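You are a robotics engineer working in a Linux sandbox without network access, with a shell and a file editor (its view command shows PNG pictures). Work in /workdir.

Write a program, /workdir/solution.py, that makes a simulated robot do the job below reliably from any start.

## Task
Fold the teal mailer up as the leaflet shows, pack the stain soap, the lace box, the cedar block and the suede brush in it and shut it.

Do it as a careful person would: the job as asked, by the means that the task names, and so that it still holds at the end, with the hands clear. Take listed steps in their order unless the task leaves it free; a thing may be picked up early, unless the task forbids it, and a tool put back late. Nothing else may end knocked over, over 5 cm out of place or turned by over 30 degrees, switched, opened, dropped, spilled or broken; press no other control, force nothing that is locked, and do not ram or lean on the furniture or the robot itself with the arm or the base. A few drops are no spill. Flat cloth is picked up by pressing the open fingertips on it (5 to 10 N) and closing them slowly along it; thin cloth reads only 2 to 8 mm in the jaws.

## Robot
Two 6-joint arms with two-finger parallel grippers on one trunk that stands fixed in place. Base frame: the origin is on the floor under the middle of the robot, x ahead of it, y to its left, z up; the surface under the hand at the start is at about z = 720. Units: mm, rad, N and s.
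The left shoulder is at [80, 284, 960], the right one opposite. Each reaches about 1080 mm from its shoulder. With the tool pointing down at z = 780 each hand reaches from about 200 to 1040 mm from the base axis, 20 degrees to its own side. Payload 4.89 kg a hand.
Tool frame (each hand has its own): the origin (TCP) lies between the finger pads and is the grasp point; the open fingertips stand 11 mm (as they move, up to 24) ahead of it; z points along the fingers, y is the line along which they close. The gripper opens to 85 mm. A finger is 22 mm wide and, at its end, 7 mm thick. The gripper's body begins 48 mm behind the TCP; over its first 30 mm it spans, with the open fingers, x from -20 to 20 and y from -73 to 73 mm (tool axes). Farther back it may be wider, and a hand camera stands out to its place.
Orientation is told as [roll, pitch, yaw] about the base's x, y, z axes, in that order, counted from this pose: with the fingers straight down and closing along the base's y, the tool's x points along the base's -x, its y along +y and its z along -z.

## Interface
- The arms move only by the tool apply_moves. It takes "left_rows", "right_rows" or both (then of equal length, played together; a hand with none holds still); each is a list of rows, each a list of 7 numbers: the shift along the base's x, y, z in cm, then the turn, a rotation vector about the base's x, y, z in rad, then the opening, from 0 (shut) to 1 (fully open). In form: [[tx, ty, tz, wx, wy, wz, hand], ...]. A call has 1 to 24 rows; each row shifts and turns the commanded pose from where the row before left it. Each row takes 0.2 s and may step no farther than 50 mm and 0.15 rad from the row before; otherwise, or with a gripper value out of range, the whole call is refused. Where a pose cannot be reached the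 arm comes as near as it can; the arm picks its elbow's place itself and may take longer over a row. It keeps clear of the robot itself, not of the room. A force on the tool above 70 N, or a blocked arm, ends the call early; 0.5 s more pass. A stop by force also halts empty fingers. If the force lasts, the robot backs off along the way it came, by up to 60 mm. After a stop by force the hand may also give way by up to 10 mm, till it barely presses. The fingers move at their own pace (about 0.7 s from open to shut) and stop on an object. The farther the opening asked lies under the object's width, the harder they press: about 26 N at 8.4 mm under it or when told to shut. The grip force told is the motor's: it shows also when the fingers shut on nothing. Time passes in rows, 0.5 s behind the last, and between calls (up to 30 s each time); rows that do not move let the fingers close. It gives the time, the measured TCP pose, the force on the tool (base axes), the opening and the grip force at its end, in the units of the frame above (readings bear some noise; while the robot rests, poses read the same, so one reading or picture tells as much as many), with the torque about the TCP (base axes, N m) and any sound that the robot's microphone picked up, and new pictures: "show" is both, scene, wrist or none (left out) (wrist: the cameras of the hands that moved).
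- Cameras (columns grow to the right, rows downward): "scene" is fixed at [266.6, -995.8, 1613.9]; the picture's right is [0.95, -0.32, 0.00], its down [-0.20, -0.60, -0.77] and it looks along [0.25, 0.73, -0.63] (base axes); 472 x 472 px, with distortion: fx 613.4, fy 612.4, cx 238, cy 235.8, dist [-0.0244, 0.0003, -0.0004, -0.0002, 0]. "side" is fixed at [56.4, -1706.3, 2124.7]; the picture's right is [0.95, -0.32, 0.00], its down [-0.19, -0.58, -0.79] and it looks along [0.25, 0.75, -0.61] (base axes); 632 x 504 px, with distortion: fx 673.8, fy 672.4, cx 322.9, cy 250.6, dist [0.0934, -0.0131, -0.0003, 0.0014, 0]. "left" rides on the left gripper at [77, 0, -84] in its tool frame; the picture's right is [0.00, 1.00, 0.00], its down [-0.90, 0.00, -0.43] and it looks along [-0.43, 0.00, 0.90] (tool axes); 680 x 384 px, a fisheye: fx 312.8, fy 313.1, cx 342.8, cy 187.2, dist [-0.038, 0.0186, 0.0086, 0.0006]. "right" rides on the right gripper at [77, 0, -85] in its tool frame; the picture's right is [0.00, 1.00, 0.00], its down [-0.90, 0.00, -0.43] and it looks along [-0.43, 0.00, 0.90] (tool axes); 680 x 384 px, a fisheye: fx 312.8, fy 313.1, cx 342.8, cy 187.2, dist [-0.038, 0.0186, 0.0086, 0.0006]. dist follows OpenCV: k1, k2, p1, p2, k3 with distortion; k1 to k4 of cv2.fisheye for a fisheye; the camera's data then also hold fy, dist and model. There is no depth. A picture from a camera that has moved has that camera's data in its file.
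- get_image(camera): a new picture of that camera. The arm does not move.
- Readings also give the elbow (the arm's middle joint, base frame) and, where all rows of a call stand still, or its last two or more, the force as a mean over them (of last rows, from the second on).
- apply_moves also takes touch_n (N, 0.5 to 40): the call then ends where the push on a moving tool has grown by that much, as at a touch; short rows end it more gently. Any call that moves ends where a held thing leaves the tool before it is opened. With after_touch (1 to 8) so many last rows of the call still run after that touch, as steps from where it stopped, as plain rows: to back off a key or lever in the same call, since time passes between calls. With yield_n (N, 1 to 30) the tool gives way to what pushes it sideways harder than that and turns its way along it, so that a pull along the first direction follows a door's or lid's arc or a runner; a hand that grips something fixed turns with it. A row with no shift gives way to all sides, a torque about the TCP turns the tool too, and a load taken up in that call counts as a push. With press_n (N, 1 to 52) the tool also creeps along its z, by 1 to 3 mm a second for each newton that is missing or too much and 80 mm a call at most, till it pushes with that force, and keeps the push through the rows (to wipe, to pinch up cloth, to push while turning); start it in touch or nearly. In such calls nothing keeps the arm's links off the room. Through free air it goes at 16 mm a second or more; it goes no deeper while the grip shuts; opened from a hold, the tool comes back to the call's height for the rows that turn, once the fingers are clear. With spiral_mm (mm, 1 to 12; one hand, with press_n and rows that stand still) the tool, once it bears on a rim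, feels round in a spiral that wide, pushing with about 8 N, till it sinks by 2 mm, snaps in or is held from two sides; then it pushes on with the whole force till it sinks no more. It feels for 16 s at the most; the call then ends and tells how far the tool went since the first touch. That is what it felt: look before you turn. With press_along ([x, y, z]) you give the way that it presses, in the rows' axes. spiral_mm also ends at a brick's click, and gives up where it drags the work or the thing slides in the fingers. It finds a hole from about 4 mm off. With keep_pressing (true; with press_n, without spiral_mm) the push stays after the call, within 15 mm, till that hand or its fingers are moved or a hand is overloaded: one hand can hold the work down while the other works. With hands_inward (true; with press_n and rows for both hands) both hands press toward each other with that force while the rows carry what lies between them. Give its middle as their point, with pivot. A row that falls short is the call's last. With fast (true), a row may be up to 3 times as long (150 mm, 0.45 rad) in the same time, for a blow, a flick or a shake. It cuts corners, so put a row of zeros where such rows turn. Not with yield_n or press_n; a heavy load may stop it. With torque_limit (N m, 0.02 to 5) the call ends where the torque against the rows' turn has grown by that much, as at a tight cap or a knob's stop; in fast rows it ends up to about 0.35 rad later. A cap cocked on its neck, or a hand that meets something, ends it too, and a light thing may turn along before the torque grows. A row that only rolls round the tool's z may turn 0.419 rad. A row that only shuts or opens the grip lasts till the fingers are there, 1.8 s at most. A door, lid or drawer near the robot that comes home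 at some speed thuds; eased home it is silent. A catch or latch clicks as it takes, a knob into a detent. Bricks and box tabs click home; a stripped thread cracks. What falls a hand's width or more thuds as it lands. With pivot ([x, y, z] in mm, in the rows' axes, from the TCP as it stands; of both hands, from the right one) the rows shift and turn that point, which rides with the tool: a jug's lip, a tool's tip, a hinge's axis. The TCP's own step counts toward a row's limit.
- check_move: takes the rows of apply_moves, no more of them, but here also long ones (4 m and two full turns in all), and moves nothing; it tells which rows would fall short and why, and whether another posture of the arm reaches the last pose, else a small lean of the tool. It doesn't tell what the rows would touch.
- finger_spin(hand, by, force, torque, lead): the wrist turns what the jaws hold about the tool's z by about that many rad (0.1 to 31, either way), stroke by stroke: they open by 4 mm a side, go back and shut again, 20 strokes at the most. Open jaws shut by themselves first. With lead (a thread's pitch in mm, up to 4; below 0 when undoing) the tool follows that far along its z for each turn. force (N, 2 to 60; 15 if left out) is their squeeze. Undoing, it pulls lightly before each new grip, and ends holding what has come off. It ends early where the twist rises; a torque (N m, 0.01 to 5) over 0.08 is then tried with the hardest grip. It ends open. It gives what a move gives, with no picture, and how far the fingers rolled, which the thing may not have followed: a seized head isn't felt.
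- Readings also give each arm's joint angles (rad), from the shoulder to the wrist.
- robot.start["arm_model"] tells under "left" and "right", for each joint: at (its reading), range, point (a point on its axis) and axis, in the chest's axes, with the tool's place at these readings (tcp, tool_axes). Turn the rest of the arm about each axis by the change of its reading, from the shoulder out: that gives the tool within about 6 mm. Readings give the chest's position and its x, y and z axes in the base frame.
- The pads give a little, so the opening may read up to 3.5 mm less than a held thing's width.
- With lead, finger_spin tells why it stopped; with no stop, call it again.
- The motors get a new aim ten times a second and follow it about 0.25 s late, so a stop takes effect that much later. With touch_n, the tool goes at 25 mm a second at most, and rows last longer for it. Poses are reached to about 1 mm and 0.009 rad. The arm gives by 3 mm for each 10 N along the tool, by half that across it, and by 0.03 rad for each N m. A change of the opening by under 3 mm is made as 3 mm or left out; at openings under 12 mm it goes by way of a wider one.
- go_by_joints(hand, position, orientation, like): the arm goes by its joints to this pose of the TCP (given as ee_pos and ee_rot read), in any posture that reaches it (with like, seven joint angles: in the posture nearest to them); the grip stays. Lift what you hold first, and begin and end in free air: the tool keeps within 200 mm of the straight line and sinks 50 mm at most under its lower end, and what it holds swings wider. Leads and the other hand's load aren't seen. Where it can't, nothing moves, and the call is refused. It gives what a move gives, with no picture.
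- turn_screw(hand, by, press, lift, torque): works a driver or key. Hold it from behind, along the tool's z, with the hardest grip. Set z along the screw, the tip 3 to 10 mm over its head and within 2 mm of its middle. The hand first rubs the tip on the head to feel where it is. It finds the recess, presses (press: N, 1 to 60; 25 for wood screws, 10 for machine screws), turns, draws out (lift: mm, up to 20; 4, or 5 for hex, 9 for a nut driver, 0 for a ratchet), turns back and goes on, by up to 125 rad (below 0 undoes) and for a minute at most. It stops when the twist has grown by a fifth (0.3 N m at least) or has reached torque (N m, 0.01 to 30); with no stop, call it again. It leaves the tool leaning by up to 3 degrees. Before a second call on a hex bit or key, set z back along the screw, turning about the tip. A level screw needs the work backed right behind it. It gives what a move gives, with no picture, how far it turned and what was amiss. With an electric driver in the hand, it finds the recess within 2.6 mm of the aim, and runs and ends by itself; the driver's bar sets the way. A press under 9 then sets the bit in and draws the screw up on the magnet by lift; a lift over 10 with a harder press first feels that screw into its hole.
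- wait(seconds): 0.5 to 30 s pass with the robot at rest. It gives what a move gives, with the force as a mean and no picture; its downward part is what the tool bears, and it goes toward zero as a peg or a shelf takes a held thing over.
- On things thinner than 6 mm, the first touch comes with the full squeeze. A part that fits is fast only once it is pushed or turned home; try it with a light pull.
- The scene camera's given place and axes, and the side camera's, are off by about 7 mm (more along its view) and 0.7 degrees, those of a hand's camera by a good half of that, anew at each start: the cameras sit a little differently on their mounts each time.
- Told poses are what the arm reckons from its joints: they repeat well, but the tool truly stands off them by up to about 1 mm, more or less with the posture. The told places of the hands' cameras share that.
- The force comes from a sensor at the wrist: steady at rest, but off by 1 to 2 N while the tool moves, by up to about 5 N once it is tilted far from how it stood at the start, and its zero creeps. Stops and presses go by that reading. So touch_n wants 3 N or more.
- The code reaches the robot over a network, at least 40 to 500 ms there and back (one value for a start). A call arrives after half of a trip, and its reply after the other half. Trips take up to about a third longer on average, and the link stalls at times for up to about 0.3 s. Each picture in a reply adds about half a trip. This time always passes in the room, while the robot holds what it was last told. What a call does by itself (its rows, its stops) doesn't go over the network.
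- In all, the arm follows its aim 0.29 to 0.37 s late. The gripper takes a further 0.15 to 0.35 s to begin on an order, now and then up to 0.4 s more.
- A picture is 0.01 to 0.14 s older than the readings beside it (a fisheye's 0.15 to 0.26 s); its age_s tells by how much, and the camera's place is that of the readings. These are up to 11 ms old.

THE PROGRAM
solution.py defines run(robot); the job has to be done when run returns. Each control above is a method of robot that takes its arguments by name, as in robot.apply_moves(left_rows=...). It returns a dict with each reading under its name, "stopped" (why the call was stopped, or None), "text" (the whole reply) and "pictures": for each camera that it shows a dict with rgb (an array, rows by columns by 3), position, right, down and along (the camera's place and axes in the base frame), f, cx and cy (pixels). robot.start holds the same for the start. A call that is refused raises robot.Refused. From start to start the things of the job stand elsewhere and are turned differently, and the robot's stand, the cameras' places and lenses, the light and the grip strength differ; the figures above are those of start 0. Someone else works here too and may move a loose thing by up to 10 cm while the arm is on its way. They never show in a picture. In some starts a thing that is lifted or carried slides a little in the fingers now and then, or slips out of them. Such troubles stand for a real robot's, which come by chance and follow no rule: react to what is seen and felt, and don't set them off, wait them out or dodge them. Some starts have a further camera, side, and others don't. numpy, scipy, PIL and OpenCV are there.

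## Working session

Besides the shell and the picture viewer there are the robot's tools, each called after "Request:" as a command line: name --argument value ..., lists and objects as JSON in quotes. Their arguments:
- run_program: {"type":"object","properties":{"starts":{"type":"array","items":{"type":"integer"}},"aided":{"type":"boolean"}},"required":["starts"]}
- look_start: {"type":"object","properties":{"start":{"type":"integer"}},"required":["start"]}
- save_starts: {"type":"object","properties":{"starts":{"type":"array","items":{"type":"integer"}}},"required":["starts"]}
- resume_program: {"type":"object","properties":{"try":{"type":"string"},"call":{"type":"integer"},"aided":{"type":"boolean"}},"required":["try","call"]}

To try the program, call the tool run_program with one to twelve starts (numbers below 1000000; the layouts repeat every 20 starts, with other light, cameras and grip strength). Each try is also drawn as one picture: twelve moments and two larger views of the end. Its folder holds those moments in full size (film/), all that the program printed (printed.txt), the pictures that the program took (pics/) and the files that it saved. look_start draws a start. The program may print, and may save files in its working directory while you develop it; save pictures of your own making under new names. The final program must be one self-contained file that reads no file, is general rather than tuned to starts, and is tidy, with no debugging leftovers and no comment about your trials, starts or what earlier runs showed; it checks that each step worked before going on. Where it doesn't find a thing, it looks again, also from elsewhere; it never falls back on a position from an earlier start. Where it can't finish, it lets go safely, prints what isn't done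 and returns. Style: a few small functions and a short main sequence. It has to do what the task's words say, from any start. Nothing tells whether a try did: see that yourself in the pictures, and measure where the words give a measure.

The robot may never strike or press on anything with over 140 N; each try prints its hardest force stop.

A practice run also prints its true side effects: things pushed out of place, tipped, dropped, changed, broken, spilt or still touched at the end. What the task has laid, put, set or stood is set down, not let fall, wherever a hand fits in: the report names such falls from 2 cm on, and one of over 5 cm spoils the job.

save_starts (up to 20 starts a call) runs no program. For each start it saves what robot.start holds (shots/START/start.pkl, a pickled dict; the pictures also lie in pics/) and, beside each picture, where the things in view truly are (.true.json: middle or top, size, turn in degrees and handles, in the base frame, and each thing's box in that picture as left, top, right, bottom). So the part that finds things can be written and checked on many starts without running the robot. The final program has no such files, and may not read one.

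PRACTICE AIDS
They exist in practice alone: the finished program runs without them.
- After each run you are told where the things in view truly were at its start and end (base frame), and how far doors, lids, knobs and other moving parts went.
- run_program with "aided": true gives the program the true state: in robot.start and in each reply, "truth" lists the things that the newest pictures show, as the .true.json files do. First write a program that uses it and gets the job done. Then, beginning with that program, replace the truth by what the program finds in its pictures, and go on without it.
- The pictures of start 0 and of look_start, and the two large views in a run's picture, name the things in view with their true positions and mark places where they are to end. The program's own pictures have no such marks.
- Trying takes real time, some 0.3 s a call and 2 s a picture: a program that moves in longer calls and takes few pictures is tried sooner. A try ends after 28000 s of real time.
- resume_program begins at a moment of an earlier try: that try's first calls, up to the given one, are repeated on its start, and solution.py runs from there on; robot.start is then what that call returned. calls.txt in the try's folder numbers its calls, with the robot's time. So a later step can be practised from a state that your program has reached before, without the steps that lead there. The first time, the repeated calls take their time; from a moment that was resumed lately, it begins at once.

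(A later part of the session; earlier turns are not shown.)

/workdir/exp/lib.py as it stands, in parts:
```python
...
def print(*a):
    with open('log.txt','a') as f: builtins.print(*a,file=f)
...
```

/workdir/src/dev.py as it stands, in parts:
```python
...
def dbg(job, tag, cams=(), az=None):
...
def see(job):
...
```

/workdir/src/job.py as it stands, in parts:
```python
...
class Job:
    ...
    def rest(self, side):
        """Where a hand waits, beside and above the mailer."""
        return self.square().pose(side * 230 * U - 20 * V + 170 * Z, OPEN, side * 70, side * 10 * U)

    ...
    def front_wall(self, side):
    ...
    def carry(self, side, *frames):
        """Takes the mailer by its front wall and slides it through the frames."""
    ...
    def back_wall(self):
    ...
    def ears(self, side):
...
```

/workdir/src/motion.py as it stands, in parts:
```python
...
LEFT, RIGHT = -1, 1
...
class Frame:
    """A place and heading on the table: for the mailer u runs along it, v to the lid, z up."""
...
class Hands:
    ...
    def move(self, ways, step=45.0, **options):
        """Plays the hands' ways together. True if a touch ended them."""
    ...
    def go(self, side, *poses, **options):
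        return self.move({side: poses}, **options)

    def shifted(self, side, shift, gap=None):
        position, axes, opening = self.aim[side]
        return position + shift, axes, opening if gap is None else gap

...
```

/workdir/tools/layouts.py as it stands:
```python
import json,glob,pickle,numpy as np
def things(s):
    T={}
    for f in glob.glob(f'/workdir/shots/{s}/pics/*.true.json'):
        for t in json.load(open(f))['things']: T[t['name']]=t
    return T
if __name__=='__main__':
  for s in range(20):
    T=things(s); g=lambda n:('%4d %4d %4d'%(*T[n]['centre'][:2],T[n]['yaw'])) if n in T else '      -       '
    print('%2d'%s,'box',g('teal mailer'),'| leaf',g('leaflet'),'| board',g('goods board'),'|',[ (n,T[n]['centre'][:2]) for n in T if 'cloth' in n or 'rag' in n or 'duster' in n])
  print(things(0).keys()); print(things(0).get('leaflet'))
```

```bash
cd /workdir; cat src/job.py; cat src/dev.py; cat exp/f1.py; cat sim/t1.py sim/t2.py sim/t3.py
```

```text
def above(pose, height):
    return pose[0] + height * Z, pose[1], pose[2]


def chain(start, out, *links):
    """The end of a row of panels, each given as (length, fold angle), that lay flat along `out`."""
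    angles = np.cumsum([angle for _, angle in links])
    return start + sum(length * polar(out, Z, angle) for (length, _), angle in zip(links, angles))


def between(*keys, count=6):
    """Evenly spread steps from each key to the next."""
    return np.vstack([keys[0]] + [np.linspace(a, b, count + 1)[1:] for a, b in zip(keys, keys[1:])])


class Job:
    def __init__(self, robot):
        self.hands = Hands(robot)
        self.box = None

    def square(self):
        """The mailer's place with the heading that it has once it is set straight."""
        return Frame(self.box.origin, -90)

    def rest(self, side):
        """Where a hand waits, beside and above the mailer."""
        return self.square().pose(side * 230 * U - 20 * V + 170 * Z, OPEN, side * 70, side * 10 * U)

    def floor_grip(self, side, u=30, v=-3):
        """A hold on the floor that leaves the other side free."""
        return Frame(self.box.world(side * u * U + v * V), -90).pose(8 * Z, 20, side * 90, side * 27 * U)

    def pin(self, side, pose, newtons):
        """Presses the mailer on the table with the fingertips."""
        hands = self.hands
        hands.go(side, above(pose, 6))
        zero = hands.force(side)
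        hands.go(side, above(pose, -0.22 * newtons), step=6)
        if not hands.push(side, zero, (-Z, newtons)):
            raise Failed("no hold on the mailer")

    def peel(self, side, grip, hinge, out, length, yaw, squeeze=1.2):
        """Butts the shut fingers against a flat panel's edge and lifts the panel by friction."""
        hands = self.hands

        def finger(reach, height, angle=0):
            tip = hinge * [1, 1, 0] + height * Z + (11 if out[1] else 7) * out + reach * polar(out, Z, angle)
            return self.box.pose(tip, 0, yaw, -2 * out)

        def place(pose):
            return (pose[0] - finger(0, 0)[0]) @ self.box.axes @ np.c_[out, Z]

        for attempt in range(4):
            hands.move({side: [finger(length + 10, 70), finger(length + 10, 6)], -side: [above(grip, 6)]})
            zero, outward = hands.force(side), self.box.axes @ out
            on_table = hands.go(side, finger(length + 10, -4), touch_n=4)
            low = place(hands.aim[side])[1] - 1 if on_table else (-3, 0.8)[attempt % 2]
            self.pin(-side, grip, 45)
            hands.go(side, finger(length + 10, low), finger(length - 3, low), step=6)
            if hands.push(side, zero, (-outward, 17), *[(-Z, 2.5)] * on_table):
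                dbg(self, 'pushed low %.1f' % low)
                shift = place(hands.pose(side))[0] + 0.5 - length
                self.box = Frame(self.box.origin + shift * outward, self.box.yaw)
                radius, low = place(hands.aim[side])
                hands.go(side, *[finger(radius - squeeze - a / 40, low, a) for a in range(7, 57, 7)])
                dbg(self, 'arc')
                if (hands.force(side) - zero) @ outward > 2:
                    hands.go(side, finger(length + 3, 0, 48), finger(length + 14, 0, 30), step=15)
                    dbg(self, 'peeled')
                    return
        raise Failed("a panel would not come off the table")

    def crease(self, side, way, inward):
        """Pushes a wall over as far as it goes, lets the crease set and eases it back."""
        hands, zero = self.hands, self.hands.force(side)
        hands.go(side, *way)
        found = hands.push(side, zero, (self.box.axes @ polar(inward, -Z, 47), 9))
        dbg(self, 'over')
        if not found or hands.pose(side)[0][2] < way[-1][0][2] - 14:
            raise Failed("a wall slipped off the finger")
        hands.wait(10)
        dbg(self, 'held')

    def front_wall(self, side):
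        hands, hinge = self.hands, np.array([side * 21, -61.5, 1.5])
        grip = self.floor_grip(-side, -10, 38)
        hands.move({-side: [above(grip, 120), above(grip, 6)], side: [self.box.pose(hinge - 80 * V + 120 * Z)]})
        self.peel(side, grip, hinge, -V, 57.5, 0)

        def finger(point, angle):
            return self.box.pose(point - 11 * V, 0, 0, -min(15, angle / 6) * V)

        hands.go(side, finger(hinge - 65 * V + 4 * Z, 0))
        self.crease(side, [finger(chain(hinge, -V, (54, a)) - 18 * Z, a) for a in range(25, 86, 10)]
                    + [finger(chain(hinge, -V, (44, a), (3, -90)), a) for a in range(95, 136, 10)], V)
        hands.go(side, *[finger(chain(hinge, -V, (47, a), (3, -90)), a) for a in (120, 100, 80, 60)],
                 finger(hinge - 30 * V + 90 * Z, 0))
        dbg(self, 'front done')

    def carry(self, side, *frames):
        """Takes the mailer by its front wall and slides it through the frames."""
        yaw = 90 if (self.box.yaw + 270) % 360 < 160 else -90

        def pinch(frame, gap):
            return frame.pose(-62 * V + 28 * Z, gap, yaw)

        self.hands.go(side, above(pinch(self.box, 50), 70), pinch(self.box, 50), pinch(self.box, 0), pinch(self.box, 0))
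        dbg(self, 'pinched')
        self.hands.go(side, *[pinch(frame, 0) for frame in frames], step=20)
        self.box = frames[-1]
        self.hands.go(side, pinch(self.box, 40), pinch(self.box, 40), above(pinch(self.box, 40), 70))
        dbg(self, 'carried')

    def back_wall(self):
        hands, box = self.hands, self.box
        grip, hinge = self.floor_grip(LEFT, 0), np.array([0, 61.5, 1.5])
        hands.move({LEFT: [above(grip, 90), above(grip, 6)], RIGHT: [box.pose(100 * U + 290 * V + 120 * Z)]})
        self.peel(RIGHT, grip, hinge + 177.8 * V, V, 50.7, 0)
        box = self.box

        def finger(point, lean=10):
            return box.pose(point + 11 * V, 0, 0, lean * V + 10 * U)

        grip = box.pose(-178 * U + 7 * Z, OPEN, -90, -22 * U)
        hands.move({LEFT: [hands.shifted(LEFT, 90 * Z), above(grip, 80), above(grip, 6)],
                    RIGHT: [finger(hinge + 231 * V + 4 * Z)]})
        self.pin(LEFT, grip, 35)
        dbg(self, 'behind')
        way = []
        for wall, lid, tuck in between((0, 0, 28), (4, 4, 36), (30, 8, 32), (70, 10, 30), (112, 10, 30), count=4):
            edge = chain(hinge, V, (58.2, wall), (119.6, lid), (50.7, tuck))
            way.append(finger(edge - 20 * polar(V, Z, max(90, wall + lid + tuck)), min(25, 10 + wall / 4)))
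        hands.go(RIGHT, *way)
        dbg(self, 'raised')
        hands.wait(2)

        def flat(point, lean):
            return box.pose(point + 7 * V, 0, 90, lean * V + 10 * U)

        hands.go(RIGHT, finger(hinge - 90 * V + 265 * Z, 20), flat(hinge + 215 * V + 255 * Z, 8),
                 flat(hinge + 215 * V + 100 * Z, 8), flat(hinge + 100 * V + 20 * U + 45 * Z, 50))
        dbg(self, 'let go')
        way = [flat(chain(hinge + 20 * U, V, (46, a), (4, -90)) - 5 * V + 3 * Z, 50) for a in range(34, 139, 8)]
        self.crease(RIGHT, way, -V)
        hands.go(RIGHT, *way[:2:-2], flat(hinge + 80 * V + 60 * U + 70 * Z, 45), box.pose(200 * U + 100 * V + 120 * Z, 0, 90, 20 * U))
        dbg(self, 'back done')

    def ears(self, side):
        hands, box = self.hands, self.box
        out, grip = side * U, self.floor_grip(-side)
        hands.move({side: [hands.shifted(side, 80 * Z), box.pose(190 * out - 40 * V + 90 * Z, 0, side * 90, 40 * out)],
                    -side: [hands.shifted(-side, 90 * Z + box.axes @ -V * 15), above(grip, 90), above(grip, 6)]})
        self.pin(-side, grip, 20)
        for end in (-1, 1):
            hinge, inward = 95 * out + end * 65 * V, -end * V

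            def finger(angle, radius=40):
                face = polar(out, inward, angle - 90)
                clear = 8 * abs(face @ U) + 7 * abs(face @ V) + 1
                height = 11 + 9 * np.sin(np.radians(angle))
                return box.pose(hinge + radius * polar(out, inward, angle) + clear * face + height * Z, 0, side * 90,
                                40 * out + 28 * max(0, face @ inward) * inward)

            way = [finger(a) for a in range(-15, 166, 15)]
            hands.go(side, finger(20, 85), finger(-10, 85), *way)
            dbg(self, 'ear')
            hands.wait(2)
            hands.go(side, *way[-2:5:-2], finger(55, 60))
            dbg(self, 'ear done')
        self.nudge(side)

    def nudge(self, side):
        """Sets the front and back wall upright again after the ears have pressed them outwards."""
        def finger(u, v, z):
            return self.box.pose([side * u, v, z], 0, side * 90, side * 55 * U)

        self.hands.go(side, finger(165, 40, 60), finger(165, 130, 125), finger(118, 130, 125), finger(118, 66, 130),
                      finger(118, 66, 130), finger(118, 100, 130), finger(165, 100, 125))
        dbg(self, 'nudged')
        self.hands.go(side, finger(165, -105, 60), finger(80, -100, 42), finger(80, -70, 42),
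                      finger(80, -70, 42), finger(80, -95, 42), finger(150, -95, 70))
        dbg(self, 'nudged')

    def side_wall(self, side):
        hands, box = self.hands, self.box
        out, grip = side * U, self.floor_grip(-side)
        base = 98.3 * out + 1.5 * Z
        hands.move({side: [hands.shifted(side, 90 * Z), box.pose(220 * out + 100 * Z, 0, side * 45, 7 * out)],
                    -side: [hands.shifted(-side, 30 * Z), above(grip, 90), above(grip, 6)]})
        self.peel(side, grip, base + 61.7 * out, out, 58, 0, 0.3)
        box = self.box

        def finger(point, gap, lean=8):
            return box.pose(point, gap, 0, lean * out, -out)

        hands.go(side, finger(base + 135 * out + 5 * Z, 0))
        way = []
        for wall, top, gap in between((0, 20, 0), (0, 48, 0), (45, 50, 20), (90, 55, 55), count=5):
            edge = chain(base, out, (58.4, wall), (6.7, top / 2), (54.6, top / 2))
            way.append(finger(edge - 16 * polar(out, Z, max(90, wall + top)) + 8 * out, gap))
        hands.go(side, *way)
        dbg(self, 'raised')
        for keys in (((62, 95, 55), (53, 80, 55), (48, 64, 55)), ((48, 45, 52), (55, 28, 45)), ((65, 22, 35), (75, 18, 25)), ((85, 16, 15), (90, 16, 10), (95, 16, 0), (95, 16, 0))):
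            hands.go(side, *[finger(u * out + z * Z, gap, 8 * (z > 40)) for u, z, gap in keys], step=8)
            dbg(self, 'roll')
        hands.go(side, finger(85 * out + 16 * Z, 20, 0), finger(85 * out + 16 * Z, 20, 0), finger(85 * out + 90 * Z, 20, 0))
        dbg(self, 'side done')


import builtins
np.set_printoptions(precision=1, suppress=True, linewidth=200)
TRUTH = {}
def log(*a):
    if LOCAL: builtins.print(*a)
    else:
        with open('log.txt', 'a') as f: builtins.print(*a, file=f)
def short(k):
    k = k.replace('teal mailer ', '')
    return ''.join(w[0] for w in k.split()).upper() if k != 'lid' else 'LID'
def dbg(job, tag, cams=(), az=None):
    h = job.hands; T = {t['name']: t for t in h.reply.get('truth') or []} if LOCAL else {}
    if not LOCAL:
        for c in cams or DBG.get(tag, ()):
            T.update({t['name']: t for t in h.robot.get_image(camera=c).get('truth') or []})
    TRUTH.update(T); b = job.box; s = '%-10s t=%.0f' % (tag, h.reply['time'])
    for side in NAME:
        p, R, g = h.pose(side); s += ' |%s %s F%s g%.0f' % (NAME[side][0], b.local(p + R[:, 2] * finger_reach(g)).round().astype(int), h.force(side) @ b.axes, g)
    if 'teal mailer' in T:
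        m = T['teal mailer']; s += ' |box %s %.1f tilt %.0f' % (b.local(m['centre'])[:2], m['yaw'] - b.yaw, m['tilt'])
    s += ' ' + ' '.join('%s=%.0f' % (short(k), t['now']) for k, t in sorted(T.items()) if 'now' in t and abs(t['now']) > 1)
    if 'click' in h.reply['text']: s += ' CLICK'
    log(s)
    if LOCAL:
        h.robot.tag = tag
        for v in VIEWS.get(tag, ()): h.robot.snap(tag, *v)
def see(job):
    r = job.hands.robot
    T = {t['name']: t for t in r.start.get('truth') or []} if job.box is None else {}
    if not T or 'teal mailer' not in T:
        for c in ('scene', 'right', 'left', 'side'):
            T.update({t['name']: t for t in r.get_image(camera=c).get('truth') or []})
            if 'teal mailer' in T: break
    TRUTH.update(T)
    if 'teal mailer' in T:
        m = T['teal mailer']; job.box = Frame([*m['centre'][:2], 720], m['yaw'])
LOCAL = False; VIEWS = {}; DBG = {}
def note(r):
    if r['stopped'] and 'as was asked' not in r['stopped']: log('   STOP', r['stopped'])
    for l in r['text'].split('\n'):
        if l and 'joints allow' not in l and not re.match(r'(time|left_|right_|chest|stopped|truth|pictures?)', l): log('   NOTE t=%.0f' % r['time'], l[:200])
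DBG={k:['scene'] for k in ('peeled','front done','carried','raised','held','back done','ear done','nudged')}
def run(robot):
    j=Job(robot); see(j); h=j.hands
    j.front_wall(1,90)
    h.move({RIGHT:[j.rest(RIGHT)],LEFT:[h.shifted(LEFT,90*Z)]})
    see(j)
    j.carry(LEFT,-90,Frame([410,-80,720],-90))
    see(j)
    j.back_wall()
    h.go(LEFT,h.shifted(LEFT,70*Z)); see(j)
    j.ears(1); j.ears(-1)
    h.move({RIGHT:[h.shifted(RIGHT,70*Z)],LEFT:[h.shifted(LEFT,70*Z)]})
    dbg(j,'end',('scene','side','left','right'))
from go import *
G,r,j=setup(views={k:[(90,0,(0,80,110),.85)] for k in('arc','over','behind','raised','let go','back done')})
globals().update({k:G[k] for k in 'LEFT RIGHT Z U V Frame'.split()}); h=j.hands; r.foot=410+345
try:
    j.front_wall(LEFT); h.go(RIGHT,h.shifted(RIGHT,90*Z),j.rest(RIGHT)); j.carry(LEFT,Frame([410,-80,720],-90)); j.back_wall()
    h.go(LEFT,h.shifted(LEFT,110*Z)); G['see'](j); j.carry(LEFT,Frame([480,-80,720],-90))
finally: finish(r,'s1',5)
from go import *
G,r,j=setup('s1',views={'ear':[(0,90,(0,0,0),1)],'ear done':[(0,90,(0,0,0),1)]})
try: j.ears(1); j.ears(-1); j.hands.go(1,j.hands.shifted(1,20*G['Z']))
finally: finish(r,'s2',4)
from go import *
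G,r,j=setup('s2',views={k:[(0,0,(-70,0,80),1.2)] for k in('arc','raised','roll','side done')})
try: j.side_wall(-1); j.side_wall(1)
finally: finish(r,'s3',5)
```

```bash
cd /workdir; cat sim/fake.py; cat sim/go.py; cat sim/r; wc sim/arm.py; cat tools/cam.py tools/mont.py
```

```text
"""Rough local stand-in for the robot: two floating compliant grippers, card with plastic creases."""
import numpy as np, mujoco, cv2, copy
from arm import Arm
from scipy.spatial.transform import Rotation as Rot
DOWN=np.diag([-1.,1,-1])
def rectp(u0,u1,v0,v1): return [(u0,v0),(u1,v0),(u1,v1),(u0,v1)]
def panels():
    P=[('floor',None,(0,0),None,rectp(-98.2,98.2,-61.5,61.5),0),
       ('front wall','floor',(0,-61.5),(-1,0),rectp(-95,95,-119,-61.5),190),
       ('back wall','floor',(0,61.5),(1,0),rectp(-95,95,61.5,119.7),190),
       ('lid','back wall',(0,119.7),(1,0),rectp(-87,87,119.7,239.3),174),
       ('tuck flap','lid',(0,239.3),(1,0),[(-82,239.3),(82,239.3),(82,272),(77,284),(65,290),(-65,290),(-77,284),(-82,272)],164)]
    for s,n in((1,'right'),(-1,'left')):
        m=lambda L,t=1:[(s*u,t*v) for u,v in L]
        ear=[(95,65.1),(148,65.1),(151,67),(151,102),(127,115),(95,118)]
        P+=[(n+' front ear','front wall',(s*95,-90),(0,-s),m(ear,-1),54),
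            (n+' back ear','back wall',(s*95,90),(0,-s),m(ear),54),
            (n+' outer wall','floor',(s*98.3,0),(0,-s),m(rectp(98.3,156.7,-61.5,61.5)),123),
            (n+' wall top',n+' outer wall',(s*156.7,0),(0,-s),m(rectp(156.7,163.4,-58,58)),116),
            (n+' inner wall',n+' wall top',(s*163.4,0),(0,-s),m([(163.4,-58),(218,-55),(218,55),(163.4,58)]),116),
            (n+' lid wing','lid',(s*87,175),(0,-s),m([(87,122),(97,125),(107,132),(116,142),(124,153),(130,164),(134,172),(134,214),(87,231)]),109)]
    return P
f=lambda *a:' '.join('%.6g'%x for x in a)
def ext(gap):
    y=37-(85-gap)/2; return 11+np.sqrt(57.5**2-y*y)-44
class Refused(Exception): pass
class Fake:
    Refused=Refused
    def __init__(s,pos=(464,-100),yaw=-90,mu_t=.45,mu_f=.6,mu_c=.45,my=.95,seed=0,goods=None,noise=.3):
        s.P=panels(); s.rng=np.random.default_rng(seed); s.noise=noise
        assets=''
        def body(n):
            nonlocal assets
            p=[q for q in s.P if q[0]==n][0]; o=np.array(p[2]); pts=np.array(p[4])-o
            assets+=f'<mesh name="{n}" vertex="{f(*[c for q in pts for z in(-1.5,1.5) for c in(q[0]/1e3,q[1]/1e3,z/1e3)])}"/>'
            if len(pts)==4 and 'inner' not in n:
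                g=f'type="box" pos="{f(*pts.mean(0)/1e3,0)}" size="{f(*np.ptp(pts,axis=0)/2e3,.0015)}"'
            else: g=f'type="mesh" mesh="{n}"'
            if p[1] is None: x=f'<body name="{n}" pos="{f(pos[0]/1e3,pos[1]/1e3,.7215)}" euler="0 0 {yaw}"><freejoint name="box"/>'
            else:
                po=np.array([q for q in s.P if q[0]==p[1]][0][2])
                x=f'<body name="{n}" pos="{f(*(o-po)/1e3,0)}"><joint name="{n}" axis="{f(*p[3],0)}" range="-100 178" armature="2e-5" damping="{p[5]*2e-5}" stiffness="1" frictionloss="1e-5" solreffriction=".002 1" solimpfriction=".999 .9999 .001"/>'
            x+=f'<geom name="{n}" {g} density="170" friction="{mu_c}" contype="1" conaffinity="7"/>'
            if 'inner' in n: x+=f'<site name="{n}" pos="{f(np.sign(o[0])*.0546,0,0)}"/>'
            if n=='floor': x+='<site name="rs" pos=".0916 0 .0038"/><site name="ls" pos="-.0916 0 .0038"/>'
            return x+''.join(body(q[0]) for q in s.P if q[1]==n)+'</body>'
        card=body('floor'); hands=''; eq=''; act=''
        for h,bit,oth in(('left',2,4),('right',4,2)):
            G=lambda n,a:f'<geom name="{h} {n}" {a} contype="{bit}" conaffinity="{oth|1}" priority="1" friction="{mu_f}" mass="0.001"/>'
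            x=f'<body name="{h}" gravcomp="1"><inertial pos="0 0 0" mass="1" diaginertia=".003 .003 .003"/>'
            for i,a in enumerate(('1 0 0','0 1 0','0 0 1')): x+=f'<joint name="{h}{i}" type="slide" axis="{a}" stiffness="{(5500,5500,3500)[i]}" damping="150"/>'
            x+=f'<joint name="{h}b" type="ball" stiffness="33" damping=".8"/>'
            x+=G('palm','type="box" pos="0 0 -.075" size=".02 .036 .027"')+G('body','type="cylinder" pos="0 0 -.175" size=".038 .095"')
            x+=G('cam','type="box" pos=".0815 0 -.098" size=".0165 .016 .016"')+G('arm','type="box" pos=".05 0 -.117" size=".035 .012 .004"')+G('box2','type="box" pos="-.045 0 -.101" size=".012 .017 .019"')
            x+=G('wrist','type="sphere" pos="0 0 -.242" size=".06"')
            for k,t in(('a',1),('b',-1)):
                x+=f'<body name="{h}{k}" gravcomp="1"><inertial pos="0 0 0" mass=".1" diaginertia="1e-4 1e-4 1e-4"/><joint name="{h}{k}y" type="slide" axis="0 {t} 0" damping="60" range="0 .0427"/><joint name="{h}{k}z" type="slide" axis="0 0 1" stiffness="50000" damping="100"/>'
                x+=G(k+'pad',f'type="box" pos="0 {t*.0035} -.01875" size=".011 .0035 .01875"')
                vs=[(xx,t*y,-z) for xx in(-.0135,.0135) for y,z in((.004,.034),(.009,.034),(.030,.047),(.030,.056),(.004,.049))]
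                assets+=f'<mesh name="{h}{k}f" vertex="{f(*np.ravel(vs))}"/>'
                x+=G(k+'fol',f'type="mesh" mesh="{h}{k}f"')+'</body>'
                x+=G(k+'link','type="box" pos=".001 .001 0" euler="10 0 0" size=".02 .005 .033"')+G(k+'coup','type="box" pos=".001 .001 0" euler="10 0 0" size=".0135 .005 .033"')
                act+=f'<position name="{h}{k}" joint="{h}{k}y" kp="6000" forcerange="-26 26"/>'
            eq+=f'<joint joint1="{h}ay" joint2="{h}by" solref=".004 1" solimp=".99 .999 .001"/>'
            hands+=x+'</body>'
        s.goods=goods or {}
        gx=''.join(f'<body name="{n}" pos="{f(*np.array(p)/1e3)}" euler="0 0 {yw}"><freejoint/><geom name="{n}" type="box" size="{f(*np.array(sz)/2e3)}" mass=".035" friction=".5" contype="1" conaffinity="7"/></body>' for n,(p,yw,sz) in s.goods.items())
        xml=f'''<mujoco><option timestep=".001" integrator="implicitfast" cone="elliptic" impratio="10" noslip_iterations="0"><flag multiccd="enable"/></option>
        <default><geom solref=".004 1" solimp=".98 .999 .0005"/></default><asset>{assets}</asset><worldbody>
        <geom name="table" type="plane" pos="0 0 .72" size="2 2 .1" friction="{mu_t}" contype="1" conaffinity="7"/>{card}{hands}{gx}</worldbody>
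        <equality>{eq}<connect name="right" site1="right inner wall" site2="rs" active="false" solref=".01 1"/><connect name="left" site1="left inner wall" site2="ls" active="false" solref=".01 1"/></equality><actuator>{act}</actuator></mujoco>'''
        s.m=mujoco.MjModel.from_xml_string(xml); s.d=mujoco.MjData(s.m); m=s.m
        s.hn=[p[0] for p in s.P[1:]]; s.hj=np.array([m.joint(n).id for n in s.hn]); s.hq=m.jnt_qposadr[s.hj]
        s.My=np.array([p[5] for p in s.P[1:]])*my*1e-3; s.mx=np.zeros(len(s.hn)); s.rest=np.zeros(len(s.hn))
        s.cmd={'left':(np.array([500,400,1000.]),DOWN.copy()),'right':(np.array([500,-400,1000.]),DOWN.copy())}; s.g={'left':85.,'right':85.}; s.gc=dict(s.g)
        for h in s.cmd:
            s.aim(h,*s.cmd[h]); a=m.joint(h+'0').qposadr[0]; s.d.qpos[a:a+7]=m.qpos_spring[a:a+7]
            for k in 'ab': s.d.joint(h+k+'y').qpos=.0425; s.d.joint(h+k+'z').qpos=.011
        s.arm={h:Arm(h) for h in s.cmd}; s.foot=None; s.near={}
        for h in s.cmd: s.arm[h].ik(*s.cmd[h],60)
        s.hits={}; s.frames=[]; s.tag=''; s.sound=[]; s.fmax=0
        for i in range(10): s.tick()
        s.start=s.reply(None,True)
    def aim(s,h,p,R):
        a=s.m.joint(h+'0').qposadr[0]; s.m.qpos_spring[a:a+3]=p/1e3; s.m.qpos_spring[a+3:a+7]=np.roll(Rot.from_matrix(R).as_quat(),1)
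    def gap(s,h): return 1e3*float(s.d.joint(h+'ay').qpos[0]+s.d.joint(h+'by').qpos[0])
    def tick(s):
        m,d=s.m,s.d
        th=np.degrees(d.qpos[s.hq]); s.mx=np.maximum(s.mx,abs(th))
        rng=np.maximum(10,s.mx*(1-.53*(1-np.exp(-s.mx/28)))*np.minimum(1,s.mx/20)); e=np.maximum(0,th-s.rest)
        s.rest+=np.sign(e)*np.maximum(0,abs(e)-rng)+np.sign(e)*np.maximum(0,abs(e)-.87*rng)*.02/5
        w=np.minimum(1,s.mx/50); k=s.My*(1-.38*w)/np.radians(rng); fr=.19*s.My*w; m.dof_frictionloss[m.jnt_dofadr[s.hj]]=fr+1e-5; m.jnt_stiffness[s.hj]=k; m.qpos_spring[s.hq]=np.radians(s.rest)-fr/k
        for h in s.g:
            s.g[h]+=np.clip(s.gc[h]-s.g[h],-2.4,2.4); gap=np.clip(s.gap(h),0,85); e=ext(gap)
            for k,t in(('a',1),('b',-1)):
                d.actuator(h+k).ctrl=s.g[h]/2e3-(.005 if s.gc[h]<1 and s.g[h]<1 else 0); m.qpos_spring[m.joint(h+k+'z').qposadr[0]]=e/1e3
                for n,A,B in(('link',(gap/2+8,e-44),(13,-77)),('coup',(gap/2+26,e-51),(57+11*gap/85,-62-22*gap/85))):
                    g=m.geom(f'{h} {k}{n}'); A=np.array(A); B=np.array(B); c=(A+B)/2; v=A-B; an=-np.arctan2(t*v[0],v[1])
                    g.pos=[0,t*c[0]/1e3,c[1]/1e3]; g.size[2]=np.hypot(*v)/2e3+.002; g.quat=[np.cos(an/2),np.sin(an/2),0,0]
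            if not d.eq_active[m.equality(h).id] and np.linalg.norm(d.site(h+' inner wall').xpos-d.site(h[0]+'s').xpos)<.002 and d.time>1:
                d.eq_active[m.equality(h).id]=1; s.sound.append('click')
        m.opt.disableflags|=mujoco.mjtDisableBit.mjDSBL_MIDPHASE
        mujoco.mj_step(m,d,20); mujoco.mj_rnePostConstraint(m,d)
        F=np.zeros(6)
        for i in range(d.ncon):
            a,b=m.geom(d.contact[i].geom1).name,m.geom(d.contact[i].geom2).name
            ha,hb=[x.split()[-1] in('palm','body','cam','arm','box2','wrist') or x[-3:] in('fol','ink','oup') for x in(a,b)]
            if ha or hb or (a.endswith('pad') and b.endswith('pad')):
                mujoco.mj_contactForce(m,d,i,F)
                if F[0]>.05: k=(s.tag,a,b); s.hits[k]=max(s.hits.get(k,0),round(F[0],1))
    def check(s):
        def low(k,v,lim):
            if v<lim: s.near[(s.tag,k)]=min(s.near.get((s.tag,k),1e9),round(float(v),1))
        S={}
        card=np.vstack([np.c_[(np.array(p[4])[:,None]*(1-k)+np.roll(p[4],1,0)[:,None]*k).reshape(-1,2)-p[2],np.zeros(len(p[4])*4)]@s.d.body(p[0]).xmat.reshape(3,3).T+s.d.body(p[0]).xpos*1e3 for p in s.P if 'lid' in p[0] or 'tuck' in p[0] for k in[np.arange(4)[:,None]/4]])
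        for h,a in s.arm.items():
            e=a.ik(*s.cmd[h]); low(h+' REACH',-e,-1); low(h+' elbow',np.degrees(a.q[2]),20); low(h+' j6',175-abs(np.degrees(a.q[5])),10); low(h+' j5',90-abs(np.degrees(a.q[4])-90),15)
            S[h]=q=a.spheres(); low(h+' arm-card',(np.linalg.norm(q[:,None,:3]-card,axis=2)-q[:,3:]).min(),15); low(h+' arm-table',(q[:,2]-720-q[:,3]).min(),20)
            p,R=s.cmd[h]; q=np.vstack([q,[[*(p+R@c),r] for c,r in(((0,0,10),14),((0,40,-65),30),((0,-40,-65),30),((82,0,-98),25),((0,0,-130),40))]])
            w=p-242*R[:,2]; low(h+" BODY r",np.hypot(w[0]-60,abs(w[1])-420)+max(0,w[2]-990)*.5,290); low(h+" BODY x",min((p+R@[a,b,c])[0] for a in(-20,20) for b in(-73,73) for c in(-78,-48))+max(0,p[2]-780),165); low(h+" WALL",440-w[1],0)
            if s.foot:
                d=np.c_[q[:,0]-s.foot,q[:,2]-720]; ax=np.array([np.sin(.576),np.cos(.576)]); low(h+' leaflet',(np.linalg.norm(d-np.clip(d@ax,0,316)[:,None]*ax,axis=1)-q[:,3]).min(),15)
        low('arm-arm',(np.linalg.norm(S['left'][:,None,:3]-S['right'][:,:3],axis=2)-84).min(),25)
    def force(s,h): return sum(s.d.cfrc_ext[s.m.body(h+k).id][3:] for k in('','a','b')).copy()
    def pose(s,h): b=s.d.body(h); return b.xpos*1e3,b.xmat.reshape(3,3).copy()
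    def truth(s):
        b=s.d.body('floor'); R=b.xmat.reshape(3,3)
        T=[dict(name='teal mailer',centre=list(b.xpos*1e3),yaw=np.degrees(np.arctan2(R[1,0],R[0,0])),tilt=np.degrees(np.arccos(min(1,R[2,2]))))]
        T+=[dict(name='teal mailer '+n,now=np.degrees(s.d.qpos[q])) for n,q in zip(s.hn,s.hq)]
        for n,g in s.goods.items():
            b=s.d.body(n); R=b.xmat.reshape(3,3); T.append(dict(name=n,centre=list(b.xpos*1e3),yaw=np.degrees(np.arctan2(R[1,0],R[0,0])),size=g[2]))
        return T
    def reply(s,stopped,pics):
        r=dict(time=s.d.time,stopped=stopped,text=' '.join(s.sound),pictures={c:None for c in('left','right','scene','side')},truth=s.truth()); s.sound=[]
        for h in s.cmd:
            p,R=s.pose(h); r[h+'_ee_pos']=list(p); r[h+'_ee_rot']=list(Rot.from_matrix(R@DOWN).as_euler('xyz'))
            r[h+'_contact_force']=list(s.force(h)); r[h+'_finger_gap']=s.gap(h)
        return r
    def apply_moves(s,left_rows=None,right_rows=None,touch_n=None,show=None):
        rows={h:r for h,r in(('left',left_rows),('right',right_rows)) if r}; N=len(next(iter(rows.values()))); assert N<=24
        F0={h:s.force(h) for h in rows}; stopped=None; off={h:s.rng.normal(size=3)*s.noise for h in rows}
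        for i in range(N):
            n=10; base=dict(s.cmd)
            for h,r in rows.items():
                assert np.linalg.norm(r[i][:3])<=5 and np.linalg.norm(r[i][3:6])<=.15; s.gc[h]=85*r[i][6]
                if touch_n: n=max(n,int(np.linalg.norm(r[i][:3])*10/.5))
            for k in range(1,n+1):
                for h,r in rows.items():
                    s.cmd[h]=(base[h][0]+np.array(r[i][:3])*10*k/n,Rot.from_rotvec(np.array(r[i][3:6])*k/n).as_matrix()@base[h][1])
                    s.aim(h,s.cmd[h][0]+off[h],s.cmd[h][1])
                s.tick()
                for h in rows:
                    F=s.force(h); s.fmax=max(s.fmax,np.linalg.norm(F))
                    if touch_n and np.linalg.norm(F-F0[h])>touch_n: stopped='touch, as was asked'
                    if np.linalg.norm(F)>70: stopped='force'
                if stopped: break
            s.check()
            if stopped: break
            if not any(any(r[i][:6]) for r in rows.values()):
                while any(abs(s.g[h]-s.gc[h])>.1 for h in s.g): s.tick()
        if stopped:
            for h in s.cmd: s.cmd[h]=s.pose(h); s.aim(h,*s.cmd[h])
        for k in range(25): s.tick()
        return s.reply(stopped,show)
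    def wait(s,seconds):
        for k in range(int(seconds*50)): s.tick()
        return s.reply(None,0)
    def get_image(s,camera): return s.reply(None,1)
    def save(s):
        s.cmd={h:s.pose(h) for h in s.cmd}
        return dict(foot=s.foot,arm={h:a.q.copy() for h,a in s.arm.items()},q=s.d.qpos.copy(),t=s.d.time,eq=s.d.eq_active.copy(),mx=s.mx.copy(),rest=s.rest.copy(),cmd=copy.deepcopy(s.cmd),g=dict(s.g),gc=dict(s.gc))
    def load(s,S):
        s.d.qpos[:]=S['q']; s.d.time=S['t']; s.d.eq_active[:]=S['eq']; s.mx=S['mx'].copy(); s.rest=S['rest'].copy(); s.cmd=copy.deepcopy(S['cmd']); s.g=dict(S['g']); s.gc=dict(S['gc'])
        for h in s.cmd: s.aim(h,*s.cmd[h]); s.arm[h].q=S['arm'][h].copy()
        s.foot=S['foot']; s.tick(); s.start=s.reply(None,1)
    def snap(s,label='',az=0,el=0,at=(0,0,90),sc=1.1,size=(400,330)):
        """az 0: looking along +v; az 90: from the right, looking along -u"""
        m,d=s.m,s.d; b=d.body('floor'); B=Rot.from_euler('z',np.arctan2(b.xmat[3],b.xmat[0])).as_matrix(); o=np.r_[b.xpos[:2]*1e3,720]
        V=Rot.from_euler('XZ',[el,-az],degrees=True).as_matrix(); im=np.full((size[1],size[0],3),255,np.uint8); L=[]
        for i in range(1,m.ngeom):
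            t=m.geom_type[i]; z=m.geom_size[i]
            if t==7: k=m.geom_dataid[i]; v=m.mesh_vert[m.mesh_vertadr[k]:m.mesh_vertadr[k]+m.mesh_vertnum[k]]
            elif t==6: v=np.array([[a,b_,c] for a in(-1,1) for b_ in(-1,1) for c in(-1,1)])*z
            elif t==5: v=np.array([[z[0]*np.cos(a),z[0]*np.sin(a),c*z[1]] for a in np.arange(12)*np.pi/6 for c in(-1,1)])
            else: v=np.array([[np.cos(a)*np.cos(c),np.sin(a)*np.cos(c),np.sin(c)] for a in np.arange(12)*np.pi/6 for c in np.arange(-3,4)*np.pi/6])*z[0]
            q=(((v@d.geom_xmat[i].reshape(3,3).T+d.geom_xpos[i])*1e3-o)@B-at)@V.T; n=m.geom(i).name
            col=(170,150,20) if n in s.hn or n=='floor' else (0,140,220) if n in s.goods else (60,60,220) if n.startswith('right') else (70,70,70)
            L.append((-q[:,1].mean(),cv2.convexHull((np.c_[size[0]/2+q[:,0]*sc,size[1]/2-q[:,2]*sc]*8).astype(np.int32)),col))
        for _,hull,col in sorted(L,key=lambda x:x[0]):
            ov=im.copy(); cv2.fillConvexPoly(ov,hull,col,cv2.LINE_AA,3); im=cv2.addWeighted(ov,.25,im,.75,0); cv2.polylines(im,[hull],True,col,1,cv2.LINE_AA,3)
        cv2.putText(im,label,(3,13),0,.45,(0,0,0)); cv2.rectangle(im,(0,0),size,(0,0,0)); s.frames.append(im)
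    def film(s,path,nc=4):
        F=s.frames+[np.zeros_like(s.frames[0])]*(-len(s.frames)%nc)
        cv2.imwrite(path,np.vstack([np.hstack(F[i:i+nc]) for i in range(0,len(F),nc)]))
import sys,pickle,os; sys.path.insert(0,'/workdir/sim')
from fake import Fake
def setup(load=None,views={},**kw):
    G={}
    exec(''.join(open(f'/workdir/src/{n}.py').read() for n in('motion','job','dev')),G); G['LOCAL']=True; G['VIEWS']=views
    r=Fake(**kw)
    if load: r.load(pickle.load(open(f'/workdir/sim/{load}.pkl','rb')))
    j=G['Job'](r); G['see'](j); return G,r,j
def finish(r,save=None,nc=4):
    if save: pickle.dump(r.save(),open(f'/workdir/sim/{save}.pkl','wb'))
    for k,v in r.hits.items(): print('  HIT',k,v)
    for k,v in r.near.items(): print('  NEAR',k,v)
    if r.frames: r.film('/workdir/out/m.png',nc)
#!/bin/bash
cd /workdir/sim; python3 "$@" 2>&1 | grep -v -E '^\s+(File|~|\^)|Traceback' | if [ -z "$F" ]; then sed 's/|l.*|box/|/; s/ tilt 0//'; else sed 's/ tilt 0//'; fi | cut -c1-200
  25   77 1523 sim/arm.py
import json,numpy as np,cv2
from PIL import Image
def load(p):
    d=json.load(open(p.replace('.png','.json')))
    d['rgb']=np.array(Image.open(p).convert('RGB'))
    for k in ('position','right','down','along','dist'): d[k]=np.array(d[k],float)
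    return d
def project(c,P):
    Q=(np.asarray(P,float)-c['position'])@np.array([c['right'],c['down'],c['along']]).T
    k=c['dist']
    if c['model']=='fisheye':
        r=np.hypot(Q[...,0],Q[...,1])+1e-9; th=np.arctan2(r,Q[...,2]); t2=th*th
        td=th*(1+t2*(k[0]+t2*(k[1]+t2*(k[2]+t2*k[3]))))
        x,y=Q[...,0]*td/r,Q[...,1]*td/r
    else:
        x,y=Q[...,0]/Q[...,2],Q[...,1]/Q[...,2]; r2=x*x+y*y
        g=1+r2*(k[0]+r2*(k[1]+r2*k[4]))
        x,y=x*g+2*k[2]*x*y+k[3]*(r2+2*x*x),y*g+k[2]*(r2+2*y*y)+2*k[3]*x*y
    return np.stack([c['f']*x+c['cx'],c['fy']*y+c['cy']],-1)
def rect(c,o,ex,ey,xs,ys):
    X,Y=np.meshgrid(xs,ys); P=np.array(o)+X[...,None]*np.array(ex)+Y[...,None]*np.array(ey)
    uv=project(c,P).astype(np.float32)
    return cv2.remap(c['rgb'],uv[...,0],uv[...,1],cv2.INTER_CUBIC)
import sys
from PIL import Image,ImageDraw
out=sys.argv[1]; nc=int(sys.argv[2]); sc=float(sys.argv[3]); fs=sys.argv[4:]
ims=[Image.open(f).convert('RGB') for f in fs]
ims=[i.resize((int(i.width*sc),int(i.height*sc)),Image.LANCZOS) for i in ims]
w=max(i.width for i in ims);h=max(i.height for i in ims)
M=Image.new('RGB',(w*nc,h*((len(ims)+nc-1)//nc)))
for i,im in enumerate(ims):
    ImageDraw.Draw(im).text((3,3),fs[i].split('/')[-1],fill=(255,0,0))
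    M.paste(im,(w*(i%nc),h*(i//nc)))
M.save(out)
```

View /workdir/start0/pics/000_scene.png

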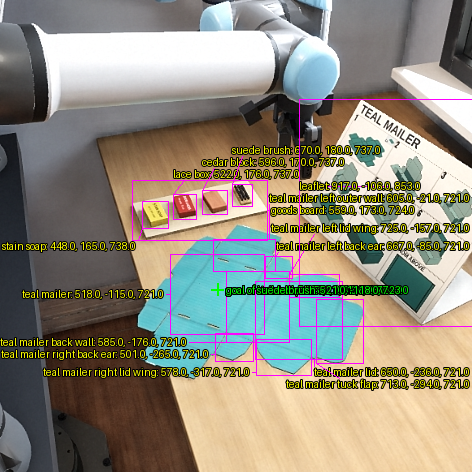

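```bash
cd /workdir; cat > exp/f1.py <<'EOF'
DBG={k:['scene'] for k in ('peeled','front done','carried','raised','held','back done','ear done','nudged')}
def run(robot):
    j=Job(robot); see(j); h=j.hands
    j.front_wall(LEFT)
    h.go(RIGHT,h.shifted(RIGHT,90*Z),j.rest(RIGHT))
    see(j)
    j.carry(LEFT,Frame([410,-80,720],-90))
    see(j)
    j.back_wall()
    h.go(LEFT,h.shifted(LEFT,110*Z)); see(j)
    j.carry(LEFT,Frame([480,-80,720],-90)); see(j)
    j.ears(1); j.ears(-1)
    h.move({RIGHT:[h.shifted(RIGHT,70*Z)],LEFT:[h.shifted(LEFT,70*Z)]})
    dbg(j,'end',('scene','side','left','right'))
EOF
./mk f1; python3 - <<'EOF'
import sys; sys.path.insert(0,'tools')
from layouts import things
for s in range(20):
    T=things(s)
    m=T['teal mailer']; l=T['leaflet']; b=T.get('goods board')
    print(s,[round(x) for x in m['centre'][:2]],round(m['yaw']),'leaf',[round(x) for x in l['centre'][:2]],round(l['yaw']),'board',b and [round(x) for x in b['centre'][:2]],b and round(b['yaw']))
EOF
```

```text
0 [518, -115] -133 leaf [917, -106] -78 board [559, 173] -88
1 [377, -123] -70 leaf [809, -153] -92 board [450, 305] 34
2 [335, -191] -124 leaf [758, -92] -103 board None None
3 [408, -33] -117 leaf [793, -45] -91 board [388, 412] -5
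Traceback (most recent call last):
  File "<stdin>", line 5, in <module>
KeyError: 'leaflet'
```

Request:
run_program --starts '[7,0]' --aided true

```text
start 7: the program crashed; ended at 82 s after 60 calls; force stops 0; side effects: parcel is still touched; parcel front is still touched; picture: runs/021_start7/film.png
truly, at the start (base frame, mm): teal mailer middle [464.0, 8.0, 721.0], turned -87.0 degrees; stain soap middle [722.0, 366.0, 738.0], turned 76.0 degrees; teal mailer inside top [468.0, 9.0, 723.0], turned -87.0 degrees; lace box middle [649.0, 380.0, 737.0], turned 70.0 degrees; cedar block middle [580.0, 409.0, 737.0], turned 76.0 degrees; suede brush middle [507.0, 423.0, 737.0], turned 70.0 degrees; teal mailer back wall middle [555.0, 13.0, 721.0], turned to -0.0 degrees (shut 90.0, open 0.0); teal mailer lid middle [643.0, 18.0, 721.0], turned to -0.0 degrees (shut 90.0, open 0.0); teal mailer right back ear middle [560.0, -109.0, 721.0], turned to 0.0 degrees (shut 90.0, open 0.0); teal mailer right lid wing middle [651.0, -90.0, 721.0], turned to 0.0 degrees (shut 90.0, open 0.0); goods board middle [614.0, 395.0, 724.0], turned 73.0 degrees; teal mailer left back ear middle [546.0, 135.0, 721.0], turned to 0.0 degrees (shut 90.0, open 0.0); teal mailer right outer wall middle [471.0, -119.0, 721.0], turned to 0.0 degrees (shut 90.0, open 0.0); teal mailer left lid wing middle [638.0, 127.0, 721.0], turned to 0.0 degrees (shut 90.0, open 0.0); teal mailer tuck flap middle [728.0, 23.0, 721.0], turned to -0.0 degrees (shut 90.0, open 0.0); teal mailer left outer wall middle [457.0, 136.0, 721.0], turned to 0.0 degrees (shut 90.0, open 0.0)
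truly, at the end (base frame, mm): teal mailer middle [480.0, 8.0, 721.0], turned -89.0 degrees; stain soap middle [722.0, 366.0, 738.0], turned 76.0 degrees; teal mailer inside top [484.0, 9.0, 723.0], turned -89.0 degrees; lace box middle [649.0, 380.0, 737.0], turned 70.0 degrees; cedar block middle [580.0, 409.0, 737.0], turned 76.0 degrees; suede brush middle [507.0, 423.0, 737.0], turned 70.0 degrees; teal mailer front wall middle [439.0, 8.0, 741.0], turned to 137.5 degrees (shut 90.0, open 0.0); teal mailer back wall middle [570.0, 10.0, 722.0], turned to 0.0 degrees (shut 90.0, open 0.0); teal mailer left front ear middle [435.0, 130.0, 742.0], turned to -5.5 degrees (shut 90.0, open 0.0); teal mailer left outer wall middle [477.0, 136.0, 722.0], turned to 0.1 degrees (shut 90.0, open 0.0); teal mailer right outer wall middle [482.0, -119.0, 722.0], turned to 0.0 degrees (shut 90.0, open 0.0); teal mailer right front ear middle [439.0, -114.0, 742.0], turned to -5.5 degrees (shut 90.0, open 0.0); teal mailer right back ear middle [571.0, -112.0, 722.0], turned to 0.1 degrees (shut 90.0, open 0.0); teal mailer left back ear middle [567.0, 132.0, 722.0], turned to 0.1 degrees (shut 90.0, open 0.0); teal mailer left wall top middle [477.0, 168.0, 722.0], turned to 0.0 degrees (shut 90.0, open 0.0); teal mailer lid middle [659.0, 11.0, 722.0], turned to -0.0 degrees (shut 90.0, open 0.0)
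truly, parts that move: teal mailer back wall turns from 90 (shut) to 0 (open) degrees: -0 at the start, -0 to -0 on the way, 0 at the end; teal mailer lid turns from 90 (shut) to 0 (open) degrees: -0 at the start, -0 to -0 on the way, -0 at the end; teal mailer right back ear turns from 90 (shut) to 0 (open) degrees: 0 at the start, 0 to 0.1 on the way, 0.1 at the end; teal mailer right lid wing turns from 90 (shut) to 0 (open) degrees: 0 at the start, 0 to 0 on the way, 0 at the end; teal mailer left back ear turns from 90 (shut) to 0 (open) degrees: 0 at the start, 0 to 0.1 on the way, 0.1 at the end; teal mailer right outer wall turns from 90 (shut) to 0 (open) degrees: 0 at the start, 0 to 0.1 on the way, 0 at the end; teal mailer left lid wing turns from 90 (shut) to 0 (open) degrees: 0 at the start, 0 to 0 on the way, 0 at the end; teal mailer tuck flap turns from 90 (shut) to 0 (open) degrees: -0 at the start, -0 to -0 on the way, -0 at the end
Traceback (most recent call last):
  File "solution.py", line 375, in run
    j.front_wall(LEFT)
    ~~~~~~~~~~~~^^^^^^
  File "solution.py", line 215, in front_wall
    self.crease(side, [finger(chain(hinge, -V, (54, a)) - 18 * Z, a) for a in range(25, 86, 10)]
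    ~~~~~~~~~~~^^^^^^^^^^^^^^^^^^^^^^^^^^^^^^^^^^^^^^^^^^^^^^^^^^^^^^^^^^^^^^^^^^^^^^^^^^^^^^^^^
  File "solution.py", line 201, in crease
    raise Failed("a wall slipped off the finger")
<run_path>.Failed: a wall slipped off the finger

start 0: the program crashed; ended at 35 s after 27 calls; force stops 0; side effects: parcel is still touched; parcel front is still touched; picture: runs/021_start0/film.png
truly, at the start (base frame, mm): teal mailer middle [518.0, -115.0, 721.0], turned -133.0 degrees; stain soap middle [448.0, 165.0, 738.0], turned -85.0 degrees; teal mailer inside top [521.0, -118.0, 723.0], turned -133.0 degrees; lace box middle [522.0, 176.0, 737.0], turned -91.0 degrees; cedar block middle [596.0, 170.0, 737.0], turned -85.0 degrees; suede brush middle [670.0, 180.0, 737.0], turned -91.0 degrees; goods board middle [559.0, 173.0, 724.0], turned -88.0 degrees; teal mailer back wall middle [585.0, -176.0, 721.0], turned to -0.0 degrees (shut 90.0, open 0.0); teal mailer lid middle [650.0, -236.0, 721.0], turned to 0.0 degrees (shut 90.0, open 0.0); teal mailer left lid wing middle [725.0, -157.0, 721.0], turned to 0.0 degrees (shut 90.0, open 0.0); teal mailer left back ear middle [667.0, -85.0, 721.0], turned to 0.0 degrees (shut 90.0, open 0.0); teal mailer tuck flap middle [713.0, -294.0, 721.0], turned to -0.0 degrees (shut 90.0, open 0.0); teal mailer right lid wing middle [578.0, -317.0, 721.0], turned to 0.0 degrees (shut 90.0, open 0.0); teal mailer left outer wall middle [605.0, -21.0, 721.0], turned to 0.0 degrees (shut 90.0, open 0.0); teal mailer right back ear middle [501.0, -265.0, 721.0], turned to 0.0 degrees (shut 90.0, open 0.0); leaflet middle [917.0, -106.0, 853.0], turned -78.0 degrees
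truly, at the end (base frame, mm): teal mailer middle [521.0, -116.0, 721.0], turned -133.0 degrees; stain soap middle [448.0, 165.0, 738.0], turned -85.0 degrees; teal mailer inside top [524.0, -119.0, 723.0], turned -133.0 degrees; lace box middle [522.0, 176.0, 737.0], turned -91.0 degrees; cedar block middle [596.0, 170.0, 737.0], turned -85.0 degrees; suede brush middle [670.0, 180.0, 737.0], turned -91.0 degrees; teal mailer front wall middle [492.0, -90.0, 740.0], turned to 140.3 degrees (shut 90.0, open 0.0); teal mailer back wall middle [587.0, -178.0, 722.0], turned to 0.0 degrees (shut 90.0, open 0.0); teal mailer left front ear middle [571.0, 2.0, 743.0], turned to -11.6 degrees (shut 90.0, open 0.0); teal mailer left outer wall middle [607.0, -23.0, 722.0], turned to 0.0 degrees (shut 90.0, open 0.0); teal mailer left back ear middle [669.0, -87.0, 722.0], turned to 0.0 degrees (shut 90.0, open 0.0); teal mailer right back ear middle [503.0, -267.0, 722.0], turned to 0.0 degrees (shut 90.0, open 0.0); teal mailer lid middle [652.0, -238.0, 722.0], turned to -0.0 degrees (shut 90.0, open 0.0); teal mailer right outer wall middle [434.0, -210.0, 722.0], turned to 0.0 degrees (shut 90.0, open 0.0); teal mailer right front ear middle [406.0, -176.0, 743.0], turned to -11.6 degrees (shut 90.0, open 0.0); teal mailer left wall top middle [629.0, 1.0, 722.0], turned to 0.0 degrees (shut 90.0, open 0.0)
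truly, parts that move: teal mailer back wall turns from 90 (shut) to 0 (open) degrees: -0 at the start, -0 to -0 on the way, 0 at the end; teal mailer lid turns from 90 (shut) to 0 (open) degrees: 0 at the start, 0 to 0 on the way, -0 at the end; teal mailer left lid wing turns from 90 (shut) to 0 (open) degrees: 0 at the start, 0 to 0 on the way, 0 at the end; teal mailer left back ear turns from 90 (shut) to 0 (open) degrees: 0 at the start, 0 to 0 on the way, 0 at the end; teal mailer tuck flap turns from 90 (shut) to 0 (open) degrees: -0 at the start, -0 to -0 on the way, -0 at the end; teal mailer right lid wing turns from 90 (shut) to 0 (open) degrees: 0 at the start, 0 to 0 on the way, 0 at the end; teal mailer left outer wall turns from 90 (shut) to 0 (open) degrees: 0 at the start, 0 to 0 on the way, 0 at the end; teal mailer right back ear turns from 90 (shut) to 0 (open) degrees: 0 at the start, 0 to 0 on the way, 0 at the end
Traceback (most recent call last):
  File "solution.py", line 375, in run
    j.front_wall(LEFT)
    ~~~~~~~~~~~~^^^^^^
  File "solution.py", line 215, in front_wall
    self.crease(side, [finger(chain(hinge, -V, (54, a)) - 18 * Z, a) for a in range(25, 86, 10)]
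    ~~~~~~~~~~~^^^^^^^^^^^^^^^^^^^^^^^^^^^^^^^^^^^^^^^^^^^^^^^^^^^^^^^^^^^^^^^^^^^^^^^^^^^^^^^^^
  File "solution.py", line 201, in crease
    raise Failed("a wall slipped off the finger")
<run_path>.Failed: a wall slipped off the finger
```

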